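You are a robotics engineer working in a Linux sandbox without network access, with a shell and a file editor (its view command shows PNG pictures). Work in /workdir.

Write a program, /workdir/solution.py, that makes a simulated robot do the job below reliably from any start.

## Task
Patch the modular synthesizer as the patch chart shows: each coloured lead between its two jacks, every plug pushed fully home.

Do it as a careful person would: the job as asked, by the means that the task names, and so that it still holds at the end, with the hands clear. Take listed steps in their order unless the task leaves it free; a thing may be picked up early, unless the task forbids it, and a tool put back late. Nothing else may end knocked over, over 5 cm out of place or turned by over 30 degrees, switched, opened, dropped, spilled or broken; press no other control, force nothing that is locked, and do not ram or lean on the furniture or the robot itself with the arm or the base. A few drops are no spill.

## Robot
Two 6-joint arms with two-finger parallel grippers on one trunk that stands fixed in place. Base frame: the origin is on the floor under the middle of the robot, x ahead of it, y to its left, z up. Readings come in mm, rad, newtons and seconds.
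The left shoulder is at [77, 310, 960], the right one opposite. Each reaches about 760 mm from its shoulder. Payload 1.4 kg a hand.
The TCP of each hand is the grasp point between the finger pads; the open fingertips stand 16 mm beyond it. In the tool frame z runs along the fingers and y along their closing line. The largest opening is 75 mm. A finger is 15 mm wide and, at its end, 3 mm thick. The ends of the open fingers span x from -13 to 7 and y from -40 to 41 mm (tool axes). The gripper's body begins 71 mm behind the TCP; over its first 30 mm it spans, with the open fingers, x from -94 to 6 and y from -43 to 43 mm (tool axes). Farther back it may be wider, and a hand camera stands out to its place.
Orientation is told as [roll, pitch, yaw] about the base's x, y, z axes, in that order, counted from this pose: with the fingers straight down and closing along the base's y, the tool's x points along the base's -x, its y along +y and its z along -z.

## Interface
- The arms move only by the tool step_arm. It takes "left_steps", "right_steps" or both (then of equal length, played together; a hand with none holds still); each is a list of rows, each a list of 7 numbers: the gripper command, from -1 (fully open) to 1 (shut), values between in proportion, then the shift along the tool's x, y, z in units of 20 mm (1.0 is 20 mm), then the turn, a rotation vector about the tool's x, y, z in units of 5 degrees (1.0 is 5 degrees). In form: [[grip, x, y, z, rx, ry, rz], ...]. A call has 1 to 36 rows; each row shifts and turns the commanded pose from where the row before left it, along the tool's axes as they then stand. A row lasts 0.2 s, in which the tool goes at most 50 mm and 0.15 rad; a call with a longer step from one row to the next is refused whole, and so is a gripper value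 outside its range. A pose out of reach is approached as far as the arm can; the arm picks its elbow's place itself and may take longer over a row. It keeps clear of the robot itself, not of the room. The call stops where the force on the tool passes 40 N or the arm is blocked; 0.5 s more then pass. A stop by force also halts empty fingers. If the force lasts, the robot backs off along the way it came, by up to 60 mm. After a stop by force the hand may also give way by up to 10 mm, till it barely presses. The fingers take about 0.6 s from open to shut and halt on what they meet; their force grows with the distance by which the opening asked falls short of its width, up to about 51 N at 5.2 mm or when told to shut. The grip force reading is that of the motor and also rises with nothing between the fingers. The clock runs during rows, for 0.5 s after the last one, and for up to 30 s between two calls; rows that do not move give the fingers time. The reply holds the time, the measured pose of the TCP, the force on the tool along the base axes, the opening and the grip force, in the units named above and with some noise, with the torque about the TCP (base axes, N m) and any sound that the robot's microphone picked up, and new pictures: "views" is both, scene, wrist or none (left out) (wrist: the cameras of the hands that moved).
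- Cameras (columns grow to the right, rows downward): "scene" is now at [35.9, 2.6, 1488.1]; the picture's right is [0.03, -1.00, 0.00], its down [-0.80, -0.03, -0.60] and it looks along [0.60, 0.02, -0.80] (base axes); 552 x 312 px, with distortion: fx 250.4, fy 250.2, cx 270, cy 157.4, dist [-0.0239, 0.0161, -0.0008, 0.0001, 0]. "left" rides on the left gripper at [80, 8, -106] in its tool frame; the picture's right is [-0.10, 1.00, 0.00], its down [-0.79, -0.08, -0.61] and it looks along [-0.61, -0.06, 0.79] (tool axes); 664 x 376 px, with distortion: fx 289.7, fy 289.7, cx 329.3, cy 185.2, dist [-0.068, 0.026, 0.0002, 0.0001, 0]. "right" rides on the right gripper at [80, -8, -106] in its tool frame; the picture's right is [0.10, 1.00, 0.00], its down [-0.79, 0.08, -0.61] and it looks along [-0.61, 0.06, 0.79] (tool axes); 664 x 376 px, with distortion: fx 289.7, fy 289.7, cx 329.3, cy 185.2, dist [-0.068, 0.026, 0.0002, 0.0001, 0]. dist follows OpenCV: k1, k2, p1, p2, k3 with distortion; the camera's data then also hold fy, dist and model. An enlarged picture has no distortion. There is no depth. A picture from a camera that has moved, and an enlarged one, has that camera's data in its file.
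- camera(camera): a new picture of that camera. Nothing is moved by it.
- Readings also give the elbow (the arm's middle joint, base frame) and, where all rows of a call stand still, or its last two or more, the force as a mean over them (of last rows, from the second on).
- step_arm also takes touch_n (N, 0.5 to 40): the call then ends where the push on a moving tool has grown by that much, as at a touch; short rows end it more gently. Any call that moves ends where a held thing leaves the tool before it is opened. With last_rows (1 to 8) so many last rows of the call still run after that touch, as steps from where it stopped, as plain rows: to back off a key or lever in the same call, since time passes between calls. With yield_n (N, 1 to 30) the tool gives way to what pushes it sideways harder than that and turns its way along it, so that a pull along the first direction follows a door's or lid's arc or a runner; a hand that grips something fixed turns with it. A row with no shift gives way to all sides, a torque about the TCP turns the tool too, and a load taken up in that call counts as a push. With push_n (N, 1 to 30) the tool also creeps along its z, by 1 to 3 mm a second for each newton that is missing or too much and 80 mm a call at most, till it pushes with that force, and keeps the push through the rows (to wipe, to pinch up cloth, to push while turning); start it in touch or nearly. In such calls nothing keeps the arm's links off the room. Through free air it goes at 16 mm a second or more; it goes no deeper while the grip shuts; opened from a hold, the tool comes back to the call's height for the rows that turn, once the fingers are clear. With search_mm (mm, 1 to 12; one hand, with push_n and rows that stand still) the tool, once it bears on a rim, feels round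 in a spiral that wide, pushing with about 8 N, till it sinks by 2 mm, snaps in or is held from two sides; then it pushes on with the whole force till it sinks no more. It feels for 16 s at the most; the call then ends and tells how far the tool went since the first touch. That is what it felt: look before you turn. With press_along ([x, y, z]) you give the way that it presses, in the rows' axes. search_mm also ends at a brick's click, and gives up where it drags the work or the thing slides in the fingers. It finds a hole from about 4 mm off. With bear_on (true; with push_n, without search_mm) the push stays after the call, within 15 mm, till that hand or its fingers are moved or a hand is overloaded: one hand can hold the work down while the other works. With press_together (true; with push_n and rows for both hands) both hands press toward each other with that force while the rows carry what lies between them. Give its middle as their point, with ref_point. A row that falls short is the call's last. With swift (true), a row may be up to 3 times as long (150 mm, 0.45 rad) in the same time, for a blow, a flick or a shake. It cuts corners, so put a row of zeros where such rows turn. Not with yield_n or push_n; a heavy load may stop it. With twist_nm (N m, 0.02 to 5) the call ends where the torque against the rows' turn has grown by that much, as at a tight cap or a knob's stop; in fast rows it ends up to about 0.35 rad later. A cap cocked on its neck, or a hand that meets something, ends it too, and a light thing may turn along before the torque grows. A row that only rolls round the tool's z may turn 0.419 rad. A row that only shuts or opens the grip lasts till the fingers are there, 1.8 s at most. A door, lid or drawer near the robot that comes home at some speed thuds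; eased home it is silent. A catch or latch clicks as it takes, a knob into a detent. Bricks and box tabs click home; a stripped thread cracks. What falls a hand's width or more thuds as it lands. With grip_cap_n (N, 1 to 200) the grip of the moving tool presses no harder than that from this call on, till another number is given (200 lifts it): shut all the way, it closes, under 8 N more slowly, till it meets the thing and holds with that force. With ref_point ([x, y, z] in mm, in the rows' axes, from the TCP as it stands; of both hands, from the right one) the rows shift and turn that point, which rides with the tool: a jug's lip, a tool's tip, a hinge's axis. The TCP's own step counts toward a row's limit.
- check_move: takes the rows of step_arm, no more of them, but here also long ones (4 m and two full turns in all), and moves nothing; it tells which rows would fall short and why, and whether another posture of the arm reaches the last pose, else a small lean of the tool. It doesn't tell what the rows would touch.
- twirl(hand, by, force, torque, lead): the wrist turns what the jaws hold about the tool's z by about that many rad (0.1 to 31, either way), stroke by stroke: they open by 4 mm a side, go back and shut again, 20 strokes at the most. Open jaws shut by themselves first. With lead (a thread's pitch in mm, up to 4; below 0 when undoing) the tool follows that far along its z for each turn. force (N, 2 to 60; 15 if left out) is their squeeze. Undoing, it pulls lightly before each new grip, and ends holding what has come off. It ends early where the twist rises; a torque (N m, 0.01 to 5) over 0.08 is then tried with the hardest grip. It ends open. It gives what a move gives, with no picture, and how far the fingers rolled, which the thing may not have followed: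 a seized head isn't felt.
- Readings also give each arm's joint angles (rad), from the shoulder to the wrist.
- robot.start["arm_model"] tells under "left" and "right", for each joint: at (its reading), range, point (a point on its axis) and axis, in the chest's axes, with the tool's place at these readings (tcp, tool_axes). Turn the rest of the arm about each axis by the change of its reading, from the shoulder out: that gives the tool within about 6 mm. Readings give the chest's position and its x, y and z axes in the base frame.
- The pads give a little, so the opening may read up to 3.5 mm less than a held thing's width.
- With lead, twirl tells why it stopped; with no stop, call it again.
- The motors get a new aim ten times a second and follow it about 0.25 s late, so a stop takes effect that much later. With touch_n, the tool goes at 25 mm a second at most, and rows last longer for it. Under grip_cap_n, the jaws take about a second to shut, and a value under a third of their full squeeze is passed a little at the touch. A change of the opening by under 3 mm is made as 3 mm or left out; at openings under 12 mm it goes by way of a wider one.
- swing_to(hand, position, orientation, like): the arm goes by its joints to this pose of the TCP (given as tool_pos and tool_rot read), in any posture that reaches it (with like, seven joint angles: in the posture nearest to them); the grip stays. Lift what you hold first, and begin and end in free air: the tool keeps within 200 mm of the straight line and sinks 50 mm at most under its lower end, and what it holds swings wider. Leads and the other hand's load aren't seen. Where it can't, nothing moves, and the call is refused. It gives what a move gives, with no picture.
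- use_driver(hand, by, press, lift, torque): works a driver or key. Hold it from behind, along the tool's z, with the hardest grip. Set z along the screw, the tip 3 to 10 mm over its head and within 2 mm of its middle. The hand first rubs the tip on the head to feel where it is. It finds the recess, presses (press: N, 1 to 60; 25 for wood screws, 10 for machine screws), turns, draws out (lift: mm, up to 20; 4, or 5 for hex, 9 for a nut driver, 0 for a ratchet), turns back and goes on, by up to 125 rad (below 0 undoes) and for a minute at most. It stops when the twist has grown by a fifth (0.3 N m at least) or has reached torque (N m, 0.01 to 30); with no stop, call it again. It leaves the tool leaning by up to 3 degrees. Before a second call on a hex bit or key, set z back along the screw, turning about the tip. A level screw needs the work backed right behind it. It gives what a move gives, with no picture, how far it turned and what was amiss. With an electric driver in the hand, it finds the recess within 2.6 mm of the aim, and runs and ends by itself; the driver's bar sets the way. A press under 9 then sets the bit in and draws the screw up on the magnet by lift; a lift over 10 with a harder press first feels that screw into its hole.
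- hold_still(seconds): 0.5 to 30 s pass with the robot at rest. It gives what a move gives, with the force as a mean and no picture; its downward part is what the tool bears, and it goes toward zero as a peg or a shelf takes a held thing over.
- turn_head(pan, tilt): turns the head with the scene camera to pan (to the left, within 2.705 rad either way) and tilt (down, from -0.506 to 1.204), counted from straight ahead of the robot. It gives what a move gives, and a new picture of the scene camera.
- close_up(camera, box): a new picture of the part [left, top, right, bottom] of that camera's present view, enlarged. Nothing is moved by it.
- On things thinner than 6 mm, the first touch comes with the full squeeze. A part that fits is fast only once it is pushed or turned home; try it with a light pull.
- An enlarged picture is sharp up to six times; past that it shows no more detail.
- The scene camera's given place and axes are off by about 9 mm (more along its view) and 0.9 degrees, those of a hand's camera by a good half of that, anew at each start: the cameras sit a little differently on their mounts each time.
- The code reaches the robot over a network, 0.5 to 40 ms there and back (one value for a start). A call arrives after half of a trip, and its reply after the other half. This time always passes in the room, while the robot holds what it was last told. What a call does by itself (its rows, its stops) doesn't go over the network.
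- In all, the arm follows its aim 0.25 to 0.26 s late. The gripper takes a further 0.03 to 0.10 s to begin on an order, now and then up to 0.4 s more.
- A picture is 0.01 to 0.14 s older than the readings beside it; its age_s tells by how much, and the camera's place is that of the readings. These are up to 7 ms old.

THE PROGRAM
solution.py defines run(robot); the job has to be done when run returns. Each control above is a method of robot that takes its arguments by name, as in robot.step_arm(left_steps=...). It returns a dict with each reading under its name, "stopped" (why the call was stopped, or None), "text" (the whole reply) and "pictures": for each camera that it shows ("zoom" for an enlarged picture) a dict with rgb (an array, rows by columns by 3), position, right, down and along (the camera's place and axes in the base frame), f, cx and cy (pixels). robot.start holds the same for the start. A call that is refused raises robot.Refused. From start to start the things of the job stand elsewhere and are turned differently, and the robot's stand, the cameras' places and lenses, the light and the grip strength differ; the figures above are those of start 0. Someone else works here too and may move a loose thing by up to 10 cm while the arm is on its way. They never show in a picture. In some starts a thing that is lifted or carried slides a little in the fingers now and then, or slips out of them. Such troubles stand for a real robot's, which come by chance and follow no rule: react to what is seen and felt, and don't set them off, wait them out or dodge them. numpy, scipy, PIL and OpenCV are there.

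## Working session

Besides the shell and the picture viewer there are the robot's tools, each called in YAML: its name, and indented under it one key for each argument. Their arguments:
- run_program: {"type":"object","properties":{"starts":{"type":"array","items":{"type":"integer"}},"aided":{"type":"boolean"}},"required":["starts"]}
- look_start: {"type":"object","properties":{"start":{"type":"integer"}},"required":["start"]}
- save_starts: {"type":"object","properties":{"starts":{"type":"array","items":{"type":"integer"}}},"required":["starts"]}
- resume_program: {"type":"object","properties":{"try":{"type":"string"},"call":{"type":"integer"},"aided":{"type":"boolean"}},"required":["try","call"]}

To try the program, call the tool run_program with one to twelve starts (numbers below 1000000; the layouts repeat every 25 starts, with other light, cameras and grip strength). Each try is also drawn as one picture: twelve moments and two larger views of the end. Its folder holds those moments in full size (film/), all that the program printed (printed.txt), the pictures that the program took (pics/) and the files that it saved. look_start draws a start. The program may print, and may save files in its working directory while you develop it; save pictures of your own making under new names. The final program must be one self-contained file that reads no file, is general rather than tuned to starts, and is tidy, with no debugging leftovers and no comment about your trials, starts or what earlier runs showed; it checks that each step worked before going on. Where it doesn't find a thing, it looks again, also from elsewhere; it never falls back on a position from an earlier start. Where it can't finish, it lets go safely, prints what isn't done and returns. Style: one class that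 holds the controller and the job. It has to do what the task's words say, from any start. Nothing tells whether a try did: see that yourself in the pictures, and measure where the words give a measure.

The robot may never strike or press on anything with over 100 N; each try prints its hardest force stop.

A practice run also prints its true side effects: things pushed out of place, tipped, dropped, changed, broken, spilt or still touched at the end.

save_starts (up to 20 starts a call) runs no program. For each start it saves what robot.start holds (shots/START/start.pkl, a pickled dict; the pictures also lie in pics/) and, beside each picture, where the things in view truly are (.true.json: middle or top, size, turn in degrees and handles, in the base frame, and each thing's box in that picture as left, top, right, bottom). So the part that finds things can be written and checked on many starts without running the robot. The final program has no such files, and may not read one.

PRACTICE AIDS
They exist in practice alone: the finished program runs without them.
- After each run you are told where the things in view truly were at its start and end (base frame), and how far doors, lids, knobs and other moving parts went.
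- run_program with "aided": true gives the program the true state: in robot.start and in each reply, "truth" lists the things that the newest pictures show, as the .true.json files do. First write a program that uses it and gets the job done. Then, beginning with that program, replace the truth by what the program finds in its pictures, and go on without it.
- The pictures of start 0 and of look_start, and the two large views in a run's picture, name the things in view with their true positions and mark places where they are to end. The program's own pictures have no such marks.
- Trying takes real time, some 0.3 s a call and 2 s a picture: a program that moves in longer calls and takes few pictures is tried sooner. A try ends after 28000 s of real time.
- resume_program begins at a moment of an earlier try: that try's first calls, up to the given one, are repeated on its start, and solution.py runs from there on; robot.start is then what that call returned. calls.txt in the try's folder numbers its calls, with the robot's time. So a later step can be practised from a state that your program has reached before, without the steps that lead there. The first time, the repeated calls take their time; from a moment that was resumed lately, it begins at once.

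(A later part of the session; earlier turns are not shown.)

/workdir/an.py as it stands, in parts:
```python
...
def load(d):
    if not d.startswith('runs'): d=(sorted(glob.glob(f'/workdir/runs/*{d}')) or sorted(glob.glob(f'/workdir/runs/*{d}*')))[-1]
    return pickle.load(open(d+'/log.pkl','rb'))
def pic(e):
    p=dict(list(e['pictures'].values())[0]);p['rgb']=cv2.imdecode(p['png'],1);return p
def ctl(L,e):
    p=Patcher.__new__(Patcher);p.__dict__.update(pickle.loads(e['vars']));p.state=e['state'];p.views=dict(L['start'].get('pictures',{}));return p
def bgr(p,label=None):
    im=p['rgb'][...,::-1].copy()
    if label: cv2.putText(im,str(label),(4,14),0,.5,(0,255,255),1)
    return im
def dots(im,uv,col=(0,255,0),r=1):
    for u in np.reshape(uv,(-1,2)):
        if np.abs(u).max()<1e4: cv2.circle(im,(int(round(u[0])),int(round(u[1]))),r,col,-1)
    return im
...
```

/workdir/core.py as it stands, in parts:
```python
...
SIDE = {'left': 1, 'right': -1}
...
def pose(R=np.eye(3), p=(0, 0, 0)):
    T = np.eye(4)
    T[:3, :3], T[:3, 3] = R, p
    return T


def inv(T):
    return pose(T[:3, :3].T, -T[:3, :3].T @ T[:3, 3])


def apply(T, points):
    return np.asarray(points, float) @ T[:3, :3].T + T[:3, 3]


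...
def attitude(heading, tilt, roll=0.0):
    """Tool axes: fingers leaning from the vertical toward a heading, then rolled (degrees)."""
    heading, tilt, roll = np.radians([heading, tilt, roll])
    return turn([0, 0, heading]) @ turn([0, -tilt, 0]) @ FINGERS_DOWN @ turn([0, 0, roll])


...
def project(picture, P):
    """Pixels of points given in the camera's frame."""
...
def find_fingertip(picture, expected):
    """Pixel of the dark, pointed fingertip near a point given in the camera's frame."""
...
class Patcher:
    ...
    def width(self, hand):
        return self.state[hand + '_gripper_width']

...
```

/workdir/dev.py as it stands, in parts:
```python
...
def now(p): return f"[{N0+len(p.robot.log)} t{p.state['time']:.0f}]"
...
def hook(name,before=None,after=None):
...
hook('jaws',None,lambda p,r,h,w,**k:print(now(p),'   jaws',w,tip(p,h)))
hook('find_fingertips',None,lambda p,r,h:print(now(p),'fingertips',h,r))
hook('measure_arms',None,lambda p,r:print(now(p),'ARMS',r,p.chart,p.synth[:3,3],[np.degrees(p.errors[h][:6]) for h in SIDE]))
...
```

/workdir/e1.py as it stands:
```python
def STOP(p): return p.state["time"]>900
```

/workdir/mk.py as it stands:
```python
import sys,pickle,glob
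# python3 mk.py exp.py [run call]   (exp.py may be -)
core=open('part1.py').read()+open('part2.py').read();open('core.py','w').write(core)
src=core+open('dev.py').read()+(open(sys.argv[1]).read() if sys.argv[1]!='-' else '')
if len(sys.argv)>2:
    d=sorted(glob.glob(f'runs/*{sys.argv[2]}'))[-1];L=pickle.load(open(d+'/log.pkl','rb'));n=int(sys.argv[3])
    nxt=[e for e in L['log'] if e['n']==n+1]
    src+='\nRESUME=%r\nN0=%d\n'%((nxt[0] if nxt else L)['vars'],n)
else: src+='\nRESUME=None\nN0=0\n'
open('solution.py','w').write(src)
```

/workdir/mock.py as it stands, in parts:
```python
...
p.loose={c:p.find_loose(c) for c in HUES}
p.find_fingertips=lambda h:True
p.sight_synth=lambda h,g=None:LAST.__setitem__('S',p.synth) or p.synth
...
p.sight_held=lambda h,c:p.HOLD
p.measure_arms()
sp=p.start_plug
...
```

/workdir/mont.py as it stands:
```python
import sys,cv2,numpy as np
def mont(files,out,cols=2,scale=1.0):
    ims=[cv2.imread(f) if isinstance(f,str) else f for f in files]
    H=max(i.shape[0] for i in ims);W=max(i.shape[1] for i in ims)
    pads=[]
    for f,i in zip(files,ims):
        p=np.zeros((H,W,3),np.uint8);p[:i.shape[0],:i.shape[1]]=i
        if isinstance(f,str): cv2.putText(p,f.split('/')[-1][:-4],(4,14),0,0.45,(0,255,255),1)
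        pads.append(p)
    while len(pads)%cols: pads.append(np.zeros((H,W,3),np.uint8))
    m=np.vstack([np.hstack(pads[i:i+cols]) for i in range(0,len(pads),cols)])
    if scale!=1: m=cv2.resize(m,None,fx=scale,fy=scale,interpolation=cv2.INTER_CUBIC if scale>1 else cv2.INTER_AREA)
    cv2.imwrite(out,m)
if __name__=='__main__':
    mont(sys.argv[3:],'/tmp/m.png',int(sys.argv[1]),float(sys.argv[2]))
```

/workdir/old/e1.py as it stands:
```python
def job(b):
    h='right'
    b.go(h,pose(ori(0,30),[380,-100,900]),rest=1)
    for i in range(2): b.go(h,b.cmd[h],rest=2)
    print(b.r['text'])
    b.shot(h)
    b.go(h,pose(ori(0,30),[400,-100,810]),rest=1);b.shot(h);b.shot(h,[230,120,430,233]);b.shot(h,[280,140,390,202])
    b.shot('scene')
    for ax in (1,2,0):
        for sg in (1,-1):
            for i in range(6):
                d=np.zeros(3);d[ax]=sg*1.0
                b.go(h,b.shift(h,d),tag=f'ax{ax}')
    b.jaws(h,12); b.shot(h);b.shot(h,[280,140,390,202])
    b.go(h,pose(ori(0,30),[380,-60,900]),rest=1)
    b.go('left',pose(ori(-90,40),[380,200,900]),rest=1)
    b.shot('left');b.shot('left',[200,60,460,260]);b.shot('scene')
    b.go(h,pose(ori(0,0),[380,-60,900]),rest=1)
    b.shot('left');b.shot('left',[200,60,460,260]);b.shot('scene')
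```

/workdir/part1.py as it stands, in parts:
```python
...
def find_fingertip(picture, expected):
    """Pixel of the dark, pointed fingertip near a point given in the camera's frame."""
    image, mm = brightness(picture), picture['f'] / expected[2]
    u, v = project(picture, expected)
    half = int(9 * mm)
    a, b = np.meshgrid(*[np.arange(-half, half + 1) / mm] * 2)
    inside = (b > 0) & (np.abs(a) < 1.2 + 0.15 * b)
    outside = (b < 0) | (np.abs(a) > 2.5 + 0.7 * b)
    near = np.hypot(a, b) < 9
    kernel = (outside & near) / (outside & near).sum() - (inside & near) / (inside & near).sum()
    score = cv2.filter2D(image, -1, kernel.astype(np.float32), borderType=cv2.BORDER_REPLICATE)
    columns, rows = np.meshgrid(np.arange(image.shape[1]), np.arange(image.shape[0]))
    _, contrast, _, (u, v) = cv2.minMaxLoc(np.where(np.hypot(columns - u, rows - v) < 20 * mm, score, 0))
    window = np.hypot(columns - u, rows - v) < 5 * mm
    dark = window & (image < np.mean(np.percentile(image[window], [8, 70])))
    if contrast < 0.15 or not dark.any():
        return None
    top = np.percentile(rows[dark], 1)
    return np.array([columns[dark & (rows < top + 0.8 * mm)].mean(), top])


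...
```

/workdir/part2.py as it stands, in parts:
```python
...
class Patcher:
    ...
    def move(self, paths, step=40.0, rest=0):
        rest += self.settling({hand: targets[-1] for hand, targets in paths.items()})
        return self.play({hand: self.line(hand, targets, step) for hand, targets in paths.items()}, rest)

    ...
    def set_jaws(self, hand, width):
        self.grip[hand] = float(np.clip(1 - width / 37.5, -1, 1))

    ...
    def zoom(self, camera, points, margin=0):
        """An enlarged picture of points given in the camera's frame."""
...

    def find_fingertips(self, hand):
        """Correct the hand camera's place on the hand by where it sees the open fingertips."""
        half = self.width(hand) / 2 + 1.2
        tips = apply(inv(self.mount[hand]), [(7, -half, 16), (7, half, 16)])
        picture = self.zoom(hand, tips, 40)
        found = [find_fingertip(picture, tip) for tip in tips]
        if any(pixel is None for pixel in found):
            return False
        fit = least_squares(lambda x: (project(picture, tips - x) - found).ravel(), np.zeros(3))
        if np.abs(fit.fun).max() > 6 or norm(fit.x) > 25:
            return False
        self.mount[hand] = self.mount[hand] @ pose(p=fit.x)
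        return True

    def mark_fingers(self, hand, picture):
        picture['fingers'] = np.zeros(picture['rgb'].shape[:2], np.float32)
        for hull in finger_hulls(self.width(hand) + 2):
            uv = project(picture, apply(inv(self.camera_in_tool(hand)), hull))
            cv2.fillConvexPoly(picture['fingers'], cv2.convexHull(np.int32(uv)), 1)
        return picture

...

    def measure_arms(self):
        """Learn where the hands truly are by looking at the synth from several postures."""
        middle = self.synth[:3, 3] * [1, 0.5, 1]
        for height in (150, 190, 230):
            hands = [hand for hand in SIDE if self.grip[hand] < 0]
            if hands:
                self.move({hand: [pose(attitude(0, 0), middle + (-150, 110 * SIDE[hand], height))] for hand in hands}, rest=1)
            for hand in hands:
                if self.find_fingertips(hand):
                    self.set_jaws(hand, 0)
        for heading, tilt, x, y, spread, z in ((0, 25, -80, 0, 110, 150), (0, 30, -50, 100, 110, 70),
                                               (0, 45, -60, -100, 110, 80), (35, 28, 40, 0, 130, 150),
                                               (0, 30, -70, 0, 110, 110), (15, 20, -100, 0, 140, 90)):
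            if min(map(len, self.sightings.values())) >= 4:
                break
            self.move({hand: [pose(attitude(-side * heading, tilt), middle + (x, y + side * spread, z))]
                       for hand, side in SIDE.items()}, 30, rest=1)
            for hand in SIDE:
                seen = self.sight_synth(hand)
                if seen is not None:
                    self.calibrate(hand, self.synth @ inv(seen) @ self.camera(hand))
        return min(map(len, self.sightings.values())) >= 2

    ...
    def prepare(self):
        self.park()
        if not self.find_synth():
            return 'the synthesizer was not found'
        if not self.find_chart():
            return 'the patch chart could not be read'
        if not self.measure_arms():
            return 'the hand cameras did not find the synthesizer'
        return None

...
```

View /tmp/m.png

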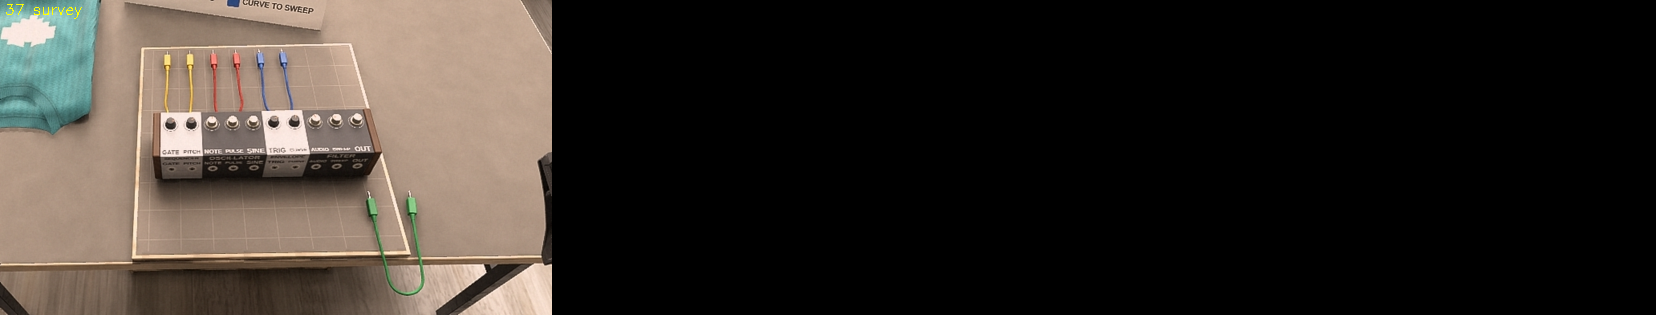

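```bash
cd /workdir && cat > /tmp/f.py <<'E'
exec(open('/workdir/an.py').read())
import re
ims=[]
for d in sorted(glob.glob('runs/037_*'))+sorted(glob.glob('runs/030_*')):
    L=load(d);es=[e for e in L['log'] if e['tag']=='find_fingertips' and 'pictures' in e];out=[]
    for e in es:
        p=ctl(L,e);hand=e['kw']['camera'];P=pic(e)
        half = p.width(hand) / 2 + 1.2
        tips = apply(inv(p.mount[hand]), [(7, -half, 16), (7, half, 16)])
        found = [find_fingertip(P, tip) for tip in tips]
        im=bgr(P,d[-7:]+hand);dots(im,project(P,tips),(255,0,0),3)
        if all(f is not None for f in found):
            fit = least_squares(lambda x: (project(P, tips - x) - found).ravel(), np.zeros(3));out.append((hand[0],fit.x.round(1),np.abs(fit.fun).max().round(1)))
        else: out.append((hand[0],None))
        dots(im,[f for f in found if f is not None],(0,0,255),3)
        if d.endswith(('245','246')): ims.append(im)
    t=open(d+'/dev.txt').read() if glob.glob(d+'/dev.txt') else open(d+'/printed.txt').read();cur=None;H={'left':[],'right':[]}
    for l in t.split('\n'):
        m=re.search(r'START_PLUG \w+ (\w+)',l)
        if m: cur=m[1]
        m=re.search(r'held foot \[(.*?)\]',l)
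        if m: H[cur].append([float(x) for x in m[1].split()])
    print(d[5:],*[f'{o[0]} {o[1]} {o[2] if len(o)>2 else ""}' for o in out],'| held',*[np.median(v,0).round(1) if v else None for v in H.values()])
mont(ims,'/tmp/m.png',3,1)
E
python3 /tmp/f.py
```

```text
037_start10 l [-2.9 -0.9  2. ] 0.1 r [-0.8  0.8  7.5] 0.8 | held [15.4  0.   2.4] [15.9  0.8  2.2]
037_start14 l [0.8 0.8 5. ] 0.0 r [ 0.3  2.  -1.8] 2.1 | held [15.4  0.5  2.2] [16.2  1.2  2.6]
037_start17 l [ 3.9 -1.9 -1. ] 1.2 r [ 2.  -3.2 -0.9] 2.5 | held [15.4  0.4  1.7] [14.2  0.8  3.2]
037_start203 l [-4.9  2.9  7.8] 0.9 r [ 1.5 -3.5  6.7] 1.1 | held [15.3  0.3  3.1] [15.6  0.8  2.4]
037_start210 l [-3.4 -3.1 11.6] 1.3 r [ 2.3 -0.7 -0.1] 0.5 | held [16.5  0.   2.8] [16.6  0.8  3.3]
037_start216 l [-0.1 -1.4  1.6] 0.1 r [-4.1 -1.2  7.4] 0.1 | held [16.  -0.1  2.5] [15.8  0.   2.2]
037_start220 l [-1.5 -6.5 15.7] 0.3 r [-2.3 -0.1  5.9] 0.8 | held [15.4 -0.3  2.4] [17.1  0.4  2.7]
037_start245 l [  2.9 -10.4  25.4] 16.2 r [ 2.4 -2.6  9.4] 0.2 l [ 0.6 -6.4 17. ] 5.7 | held [10.9  2.9 -2.5] [15.6  0.1  3. ]
037_start246 l [ -2.7  -2.7 -13.4] 28.5 r [ 12.   -5.2 -14.9] 0.8 l [ 6.8 -2.7 20.3] 2.2 | held [15.2  2.5 -3.7] None
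037_start287 l [-5.9  0.8  0.7] 2.4 r [ 0.9 -0.1  4.9] 0.2 | held [15.2  0.2  2.2] [14.2  0.4  1.9]
037_start293 l [ 0.5 -0.4 -1.3] 0.8 r [-3.6  4.2  0.1] 0.9 | held [15.3  0.6  2.3] [16.3  0.7  2.8]
037_start81 l [-1.7 -2.6 -6.9] 0.3 r [0.5 1.2 0.3] 0.6 | held [16.8  0.   2.6] [14.3  1.3  3.3]
030_start11 l [ 3.5 -6.  12.5] 1.5 r [ 4.3 -3.8 -7.2] 1.1 | held [16.2 -0.7  2.7] [13.3  0.1  2.8]
030_start110 l [ 1.7 -2.8 -1.5] 1.8 r [-2.  -1.3  3.2] 0.3 | held [16.7  0.6  2.3] [15.2 -0.2  2.7]
030_start14 l [0.9 0.8 5. ] 0.0 r [ 0.3  2.  -1.8] 2.2 | held [16.9  0.6  3.1] [15.6  1.   2.8]
030_start146 l [ 1.5 -1.7 -7.7] 1.9 r [-0.6  0.1  5.9] 1.5 | held [16.7  1.   2.2] [16.3  0.7  3.6]
030_start18 l [-0.7  4.2  0.5] 1.3 r [-3.1 -1.9  2.8] 1.0 | held [16.   0.   2.6] [15.8  0.8  2.9]
030_start22 l [ 3.1 -3.1  6.9] 1.5 r [-4.1 -1.  10.8] 0.2 | held [14.6 -0.6  1.2] [17.2  0.3  3. ]
030_start24 l [ 4.2 -1.  15.4] 0.5 r [-4.9 -0.9  0.9] 1.5 | held [16.3 -0.6  2.4] [16.6  0.9  3.7]
030_start31 l [-1.8  2.7 -8.5] 0.5 r [-2.8 -4.2  0.4] 0.4 | held [15.1  0.2  2.2] [14.9  0.4  2.7]
030_start57 l [ 0.6 -1.   5.4] 0.3 r [ 1.3 -3.3 -5.6] 0.4 | held [14.8  1.   1.2] [14.6  0.5  2.7]
030_start7 l [ 4.5 -3.3  2.1] 0.5 r [-3.3 -5.   3. ] 0.2 | held [15.   0.4  1.9] [17.5  1.   2.4]
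030_start81 l [-1.7 -2.6 -6.9] 0.3 r [0.5 1.2 0.3] 0.6 | held [16.4  0.1  2.6] [14.3  1.3  2.2]
030_start9 l [-2.4 -1.4 -3.6] 0.8 r [-2.  -1.3  4.2] 1.9 | held [16.3 -0.3  2.4] [16.2  0.7  2.8]
```

View /tmp/m.png

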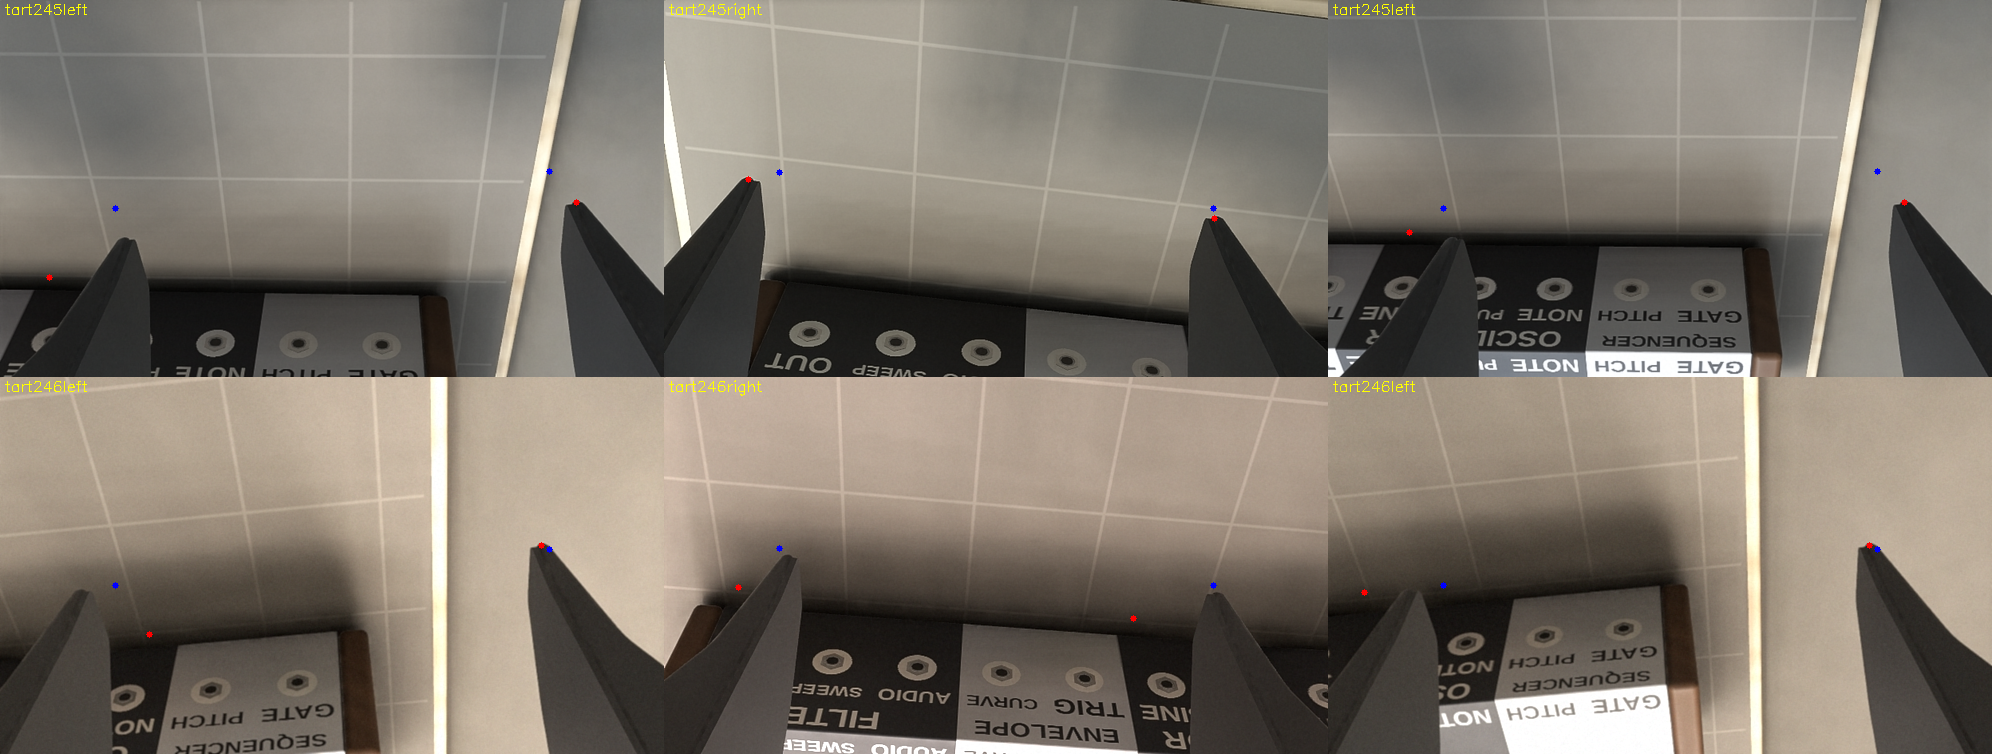

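```bash
cd /workdir && python3 - <<'E'
s=open('part1.py').read()
old=s[s.index("    inside = (b > 0) & (np.abs(a) < 1.2"):s.index("    columns, rows = np.meshgrid(np.arange(image.shape[1])")]
new='''    inside = (b > 0) & (np.abs(a) < 1.2 + 0.15 * b)
    left, right = ((b > 0) & (side * a > 2.5 + 0.7 * b) for side in (-1, 1))
    zones = [(zone & (np.hypot(a, b) < 9)).astype(np.float32) for zone in (inside, left, right, b < 0)]
    finger, *around = (cv2.filter2D(image, -1, zone / zone.sum(), borderType=cv2.BORDER_REPLICATE) for zone in zones)
    score = np.min(around, 0) - finger
'''
s=s.replace(old,new)
open('part1.py','w').write(s)
E
python3 mk.py e1.py; cat > /tmp/f2.py <<'E'
exec(open('/workdir/an.py').read())
G={};exec(open('/workdir/old/part1_030.py').read(),G)
ims=[];n=0;D=[]
for d in sorted(glob.glob('runs/0[23]*')):
    try: L=load(d)
    except Exception: continue
    for e in [e for e in L['log'] if e['tag']=='find_fingertips' and 'pictures' in e]:
        p=ctl(L,e);hand=e['kw']['camera'];P=pic(e)
        half = p.width(hand) / 2 + 1.2
        tips = apply(inv(p.mount[hand]), [(7, -half, 16), (7, half, 16)])
        new = [find_fingertip(P, tip) for tip in tips];old=[G['find_fingertip'](P,tip) for tip in tips];n+=1
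        diff=[99 if a is None or b is None else norm(a-b) for a,b in zip(new,old)];D+=diff
        if max(diff)>2:
            im=bgr(P,d[-12:]+hand);dots(im,[f for f in old if f is not None],(0,0,255),4);dots(im,[f for f in new if f is not None],(0,255,0),2);ims.append(im)
print(n,len(ims),np.percentile(D,[50,90,95]))
mont(ims[:12],'/tmp/m.png',3,.8)
E
python3 /tmp/f2.py
```

```text
154 13 [0.   0.37 1.31]
```

View /tmp/m.png

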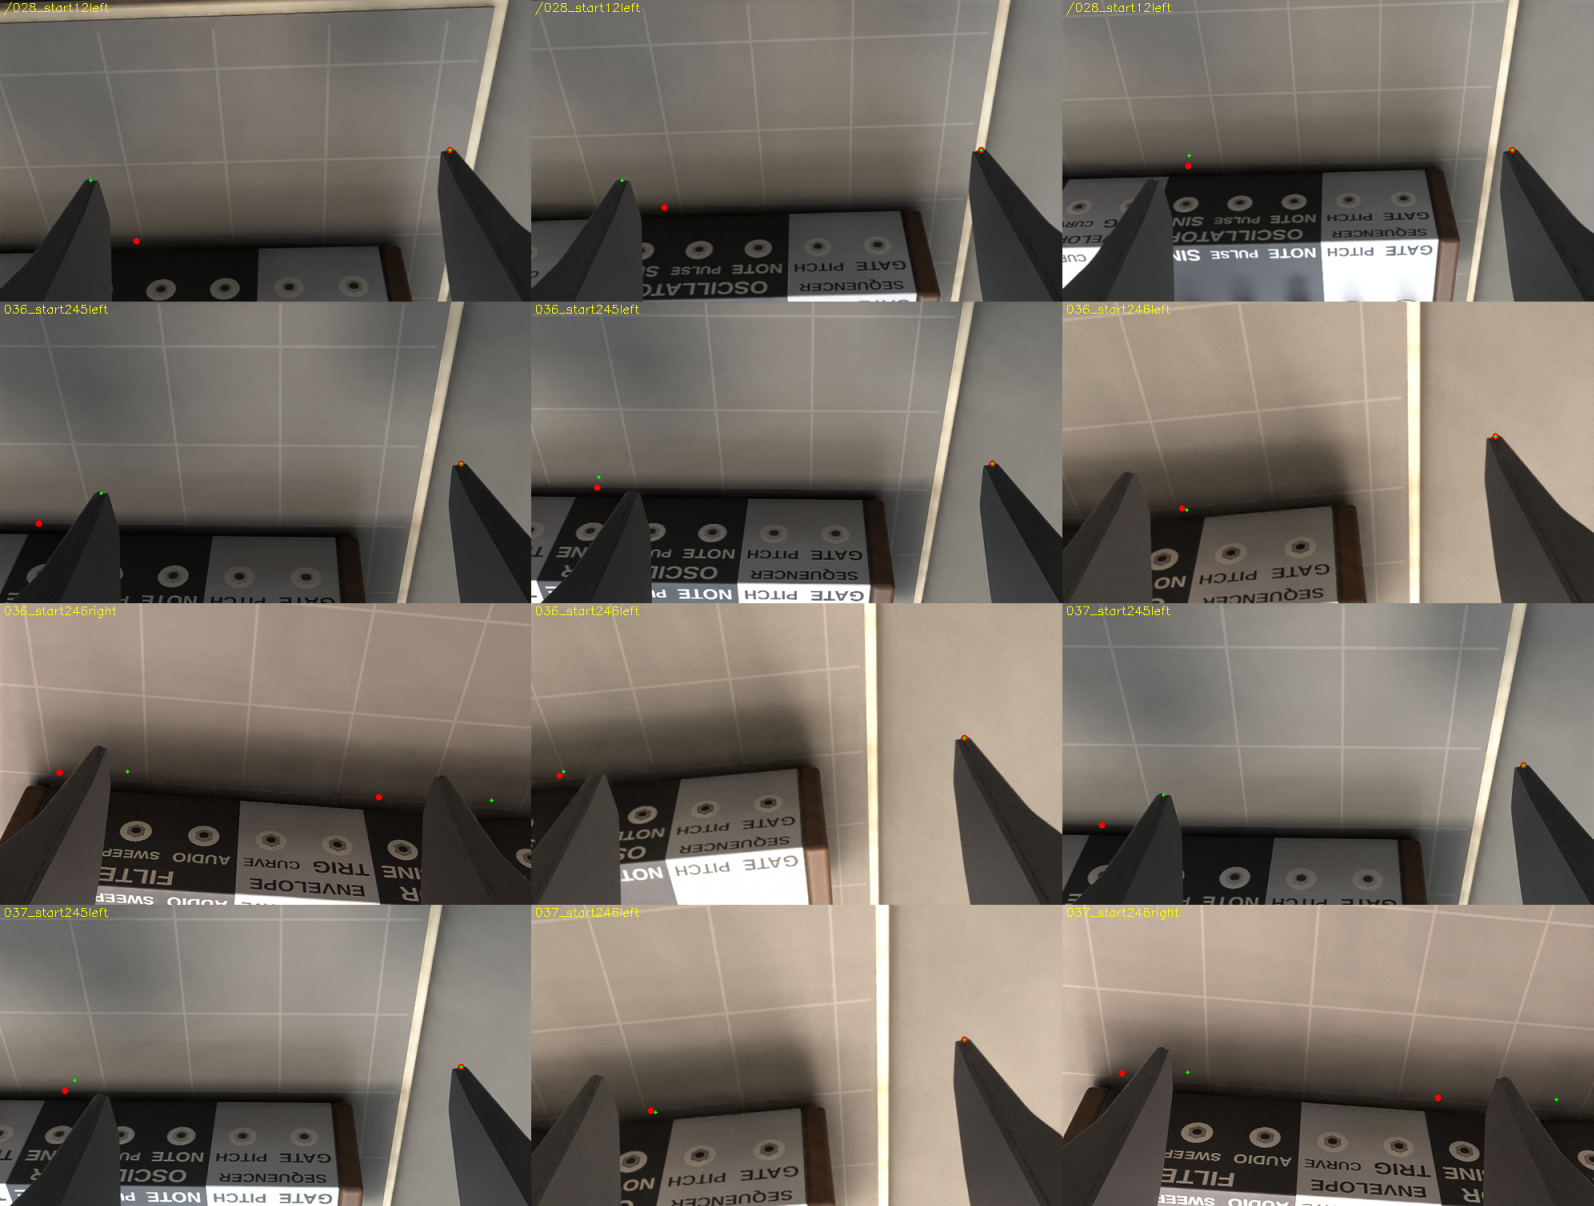

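```bash
cd /workdir && python3 - <<'E'
s=open('part1.py').read()
old=s[s.index("    inside = (b > 0) & (np.abs(a) < 1.2"):s.index("    columns, rows = np.meshgrid(np.arange(image.shape[1])")]
new='''    beside = [(b > 0) & (b < 5) & (np.abs(a - side * (3.8 + 0.7 * b)) < 1.3) for side in (0, -1, 1)]
    zones = [zone.astype(np.float32) for zone in beside + [(b < 0) & (np.hypot(a, b) < 4)]]
    finger, *around = (cv2.filter2D(image, -1, zone / zone.sum(), borderType=cv2.BORDER_REPLICATE) for zone in zones)
    score = np.min(around, 0) - finger
'''
s=s.replace(old,new).replace("if contrast < 0.15 or not dark.any()","if contrast < 0.1 or not dark.any()")
open('part1.py','w').write(s)
E
python3 mk.py e1.py; python3 /tmp/f2.py
```

```text
154 13 [0.   0.85 1.28]
```

View /tmp/m.png

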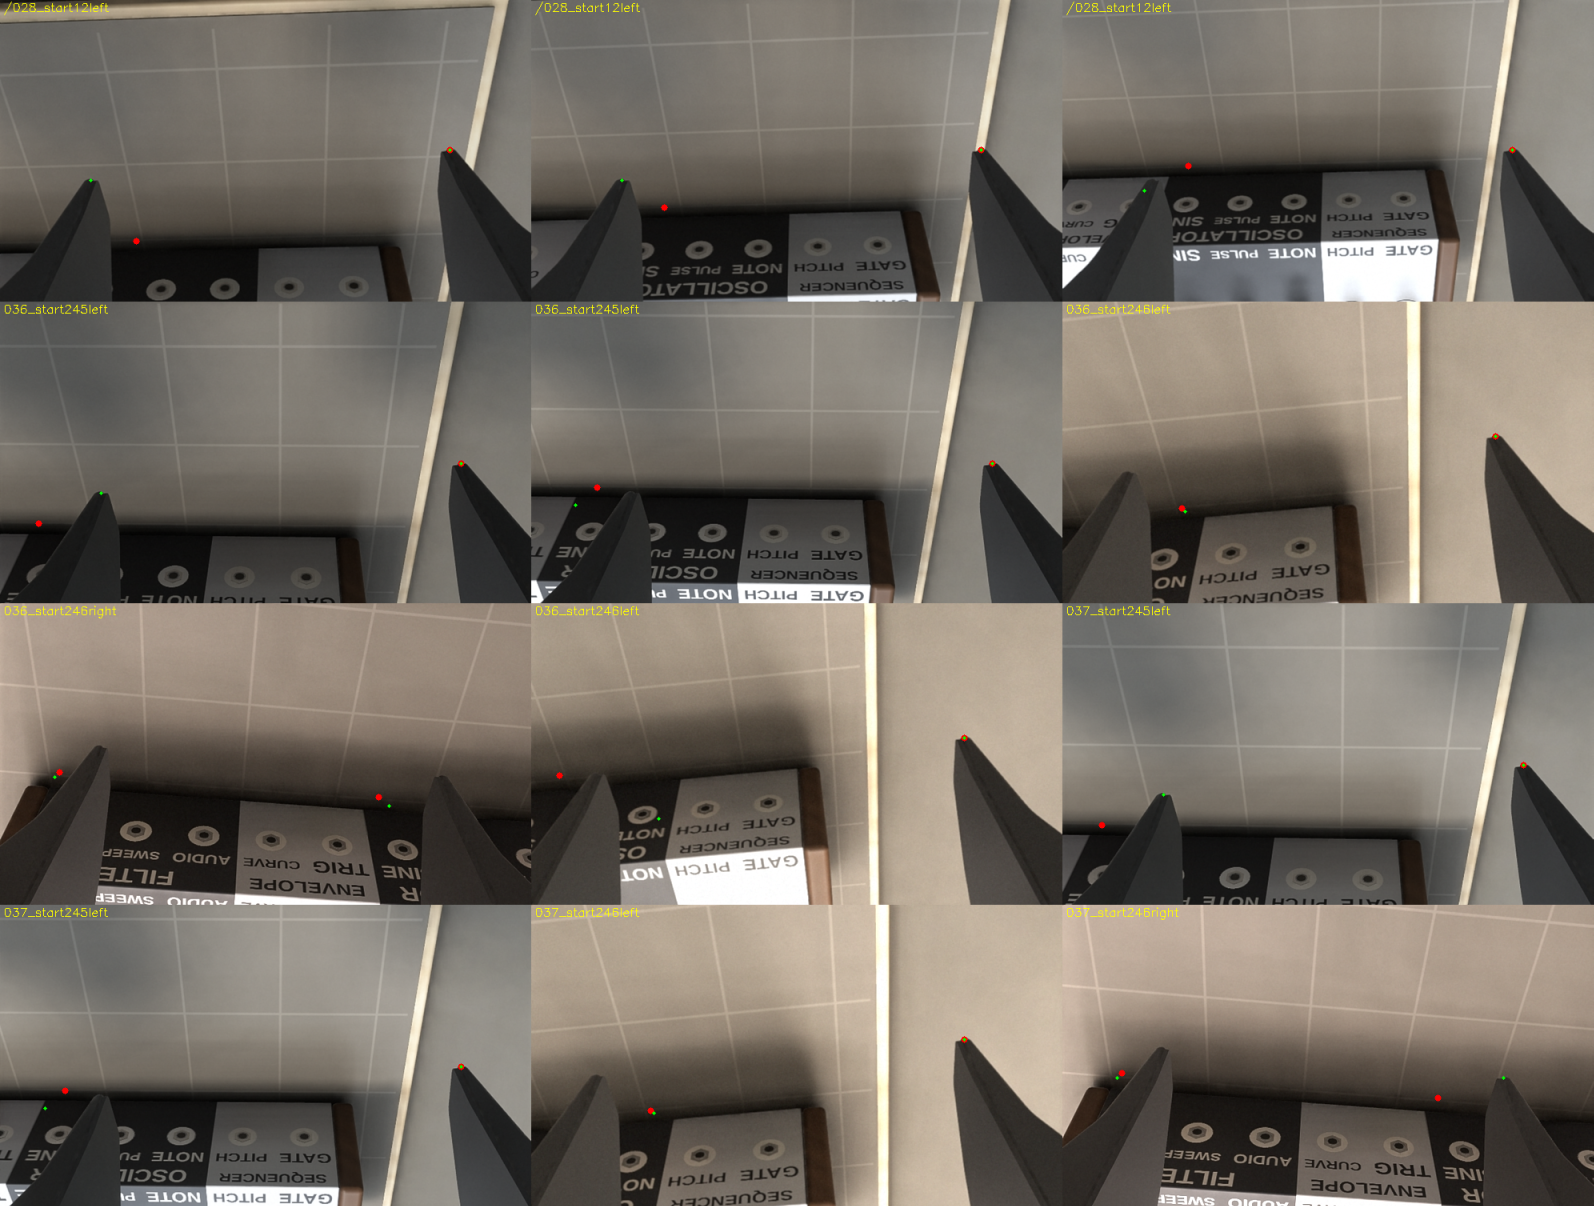

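```bash
cd /workdir && python3 - <<'E'
s=open('part2.py').read()
old=s[s.index("    def find_fingertips"):s.index("    def mark_fingers")]
new='''    def sight_fingertips(self, hand):
        """The shift of a hand's camera that accounts for where it sees the open fingertips, or None."""
        half = self.width(hand) / 2 + 1.2
        tips = apply(inv(self.mount[hand]), [(7, -half, 16), (7, half, 16)])
        picture = self.zoom(hand, tips, 40)
        found = [find_fingertip(picture, tip) for tip in tips]
        if any(pixel is None for pixel in found):
            return None
        fit = least_squares(lambda x: (project(picture, tips - x) - found).ravel(), np.zeros(3))
        return fit.x if np.abs(fit.fun).max() < 6 and norm(fit.x) < 28 else None

'''
s=s.replace(old,new)
old=s[s.index("    def measure_arms"):s.index("        for heading, tilt, x, y, spread, z in")]
new='''    def measure_cameras(self):
        """Correct each hand camera's place once two pictures, before different bits of bare table, agree on it."""
        shifts = {hand: [] for hand in SIDE}
        for x, y, z in ((-150, 330, 120), (-150, 270, 100), (-130, 360, 100), (-150, 200, 80), (-140, 300, 80), (-150, 110, 80)):
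            self.move({hand: [pose(attitude(0, 0), self.synth[:3, 3] + (x, y * SIDE[hand], z))] for hand in shifts}, rest=1)
            for hand, shift in [(hand, self.sight_fingertips(hand)) for hand in shifts]:
                if shift is not None:
                    alike = [other for other in shifts[hand] if norm(other - shift) < 1.5]
                    shifts[hand].append(shift)
                    if alike:
                        self.mount[hand] = self.mount[hand] @ pose(p=np.mean(alike + [shift], 0))
                        del shifts[hand]
            if not shifts:
                return True
        return False

    def measure_arms(self):
        """Learn where the hands truly are by looking at the synth from several postures."""
        middle = self.synth[:3, 3] * [1, 0.5, 1]
        for hand in SIDE:
            self.set_jaws(hand, 0)
'''
s=s.replace(old,new)
s=s.replace('''        if not self.measure_arms():''','''        if not self.measure_cameras():
            return 'the hand cameras did not find the fingertips'
        if not self.measure_arms():''')
open('part2.py','w').write(s)
s=open('dev.py').read()
s=s.replace("hook('find_fingertips',None,lambda p,r,h:print(now(p),'fingertips',h,r))","hook('sight_fingertips',None,lambda p,r,h:print(now(p),'fingertips',h,r))")
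open('dev.py','w').write(s)
s=open('mock.py').read()
s=s.replace("p.find_fingertips=lambda h:True","p.sight_fingertips=lambda h:np.zeros(3)").replace("p.measure_arms()","p.measure_cameras();p.measure_arms()")
open('mock.py','w').write(s)
E
cat > e6.py <<'E'
def job(p):
    print(p.prepare())
E
python3 mk.py e6.py; sed -n 41,80p mock.py; for s in 1 6 21; do python3 mock.py 007_start$s | grep "!!!\|Error\|^{" | grep -v "in synth"; done
```

```text
p.sight_cable=lambda h,c,pt,w:pt
p.sight_plug=lambda h,c,g:g
p.sight_held=lambda h,c:p.HOLD
p.measure_cameras();p.measure_arms()
sp=p.start_plug
def start_plug(*a):
    p.pin_place=lambda *a:np.array([7.,0,0]);return sp(*a)
p.start_plug=start_plug
lay,pin=p.lay_lead,p.plug_in
def lay_lead(c,h,*a):
    lay(c,h,*a);s=SIDE[h]
    p.loose[c]=[p.synth@pose(turn([0,0,.1]),(-30,170*s,2)),p.synth@pose(turn([0,0,-.3]),(-40,240*s,-7))]
    if not p.can_finish(c,h): p.loose[c]=[p.synth@pose(turn([0,0,.1]),(-35,-150*s,2)),p.synth@pose(turn([0,0,-.3]),(-50,-85*s,2))]
    m=tinted(p.overview,c)>.2;m=cv2.dilate(m.astype(np.uint8),np.ones((3,3)))>0;p.overview['rgb'][m]=128;[p.overview.pop(k,0) for k in ['hsv',*HUES]]
def plug_in(c,h,plug,j):
    pin(c,h,plug,j);p.gaps[j]=0;p.loose[c]=[x for x in p.loose[c] if x is not plug]
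p.lay_lead,p.plug_in=lay_lead,plug_in
p.survey=lambda:p.park() or True
p.turn_head=lambda *a:None
p.patch();print(p.gaps,p.seated,p.state['time'],len(r.log))
{2: 0, 1: 0, 7: 0, 4: 0, 0: 0, 5: 0, 8: 0, 6: 0} {0, 1, 2, 4, 5, 6, 7, 8} 432.7999999999987 268
{2: 0, 1: 0, 7: 0, 4: 0, 0: 0, 5: 0, 8: 0, 6: 0} {0, 1, 2, 4, 5, 6, 7, 8} 432.79999999999876 268
{7: 0, 4: 0, 8: 0, 6: 0, 0: 0, 5: 0, 1: 0} {0, 1, 4, 5, 6, 7, 8} 395.29999999999916 237
```

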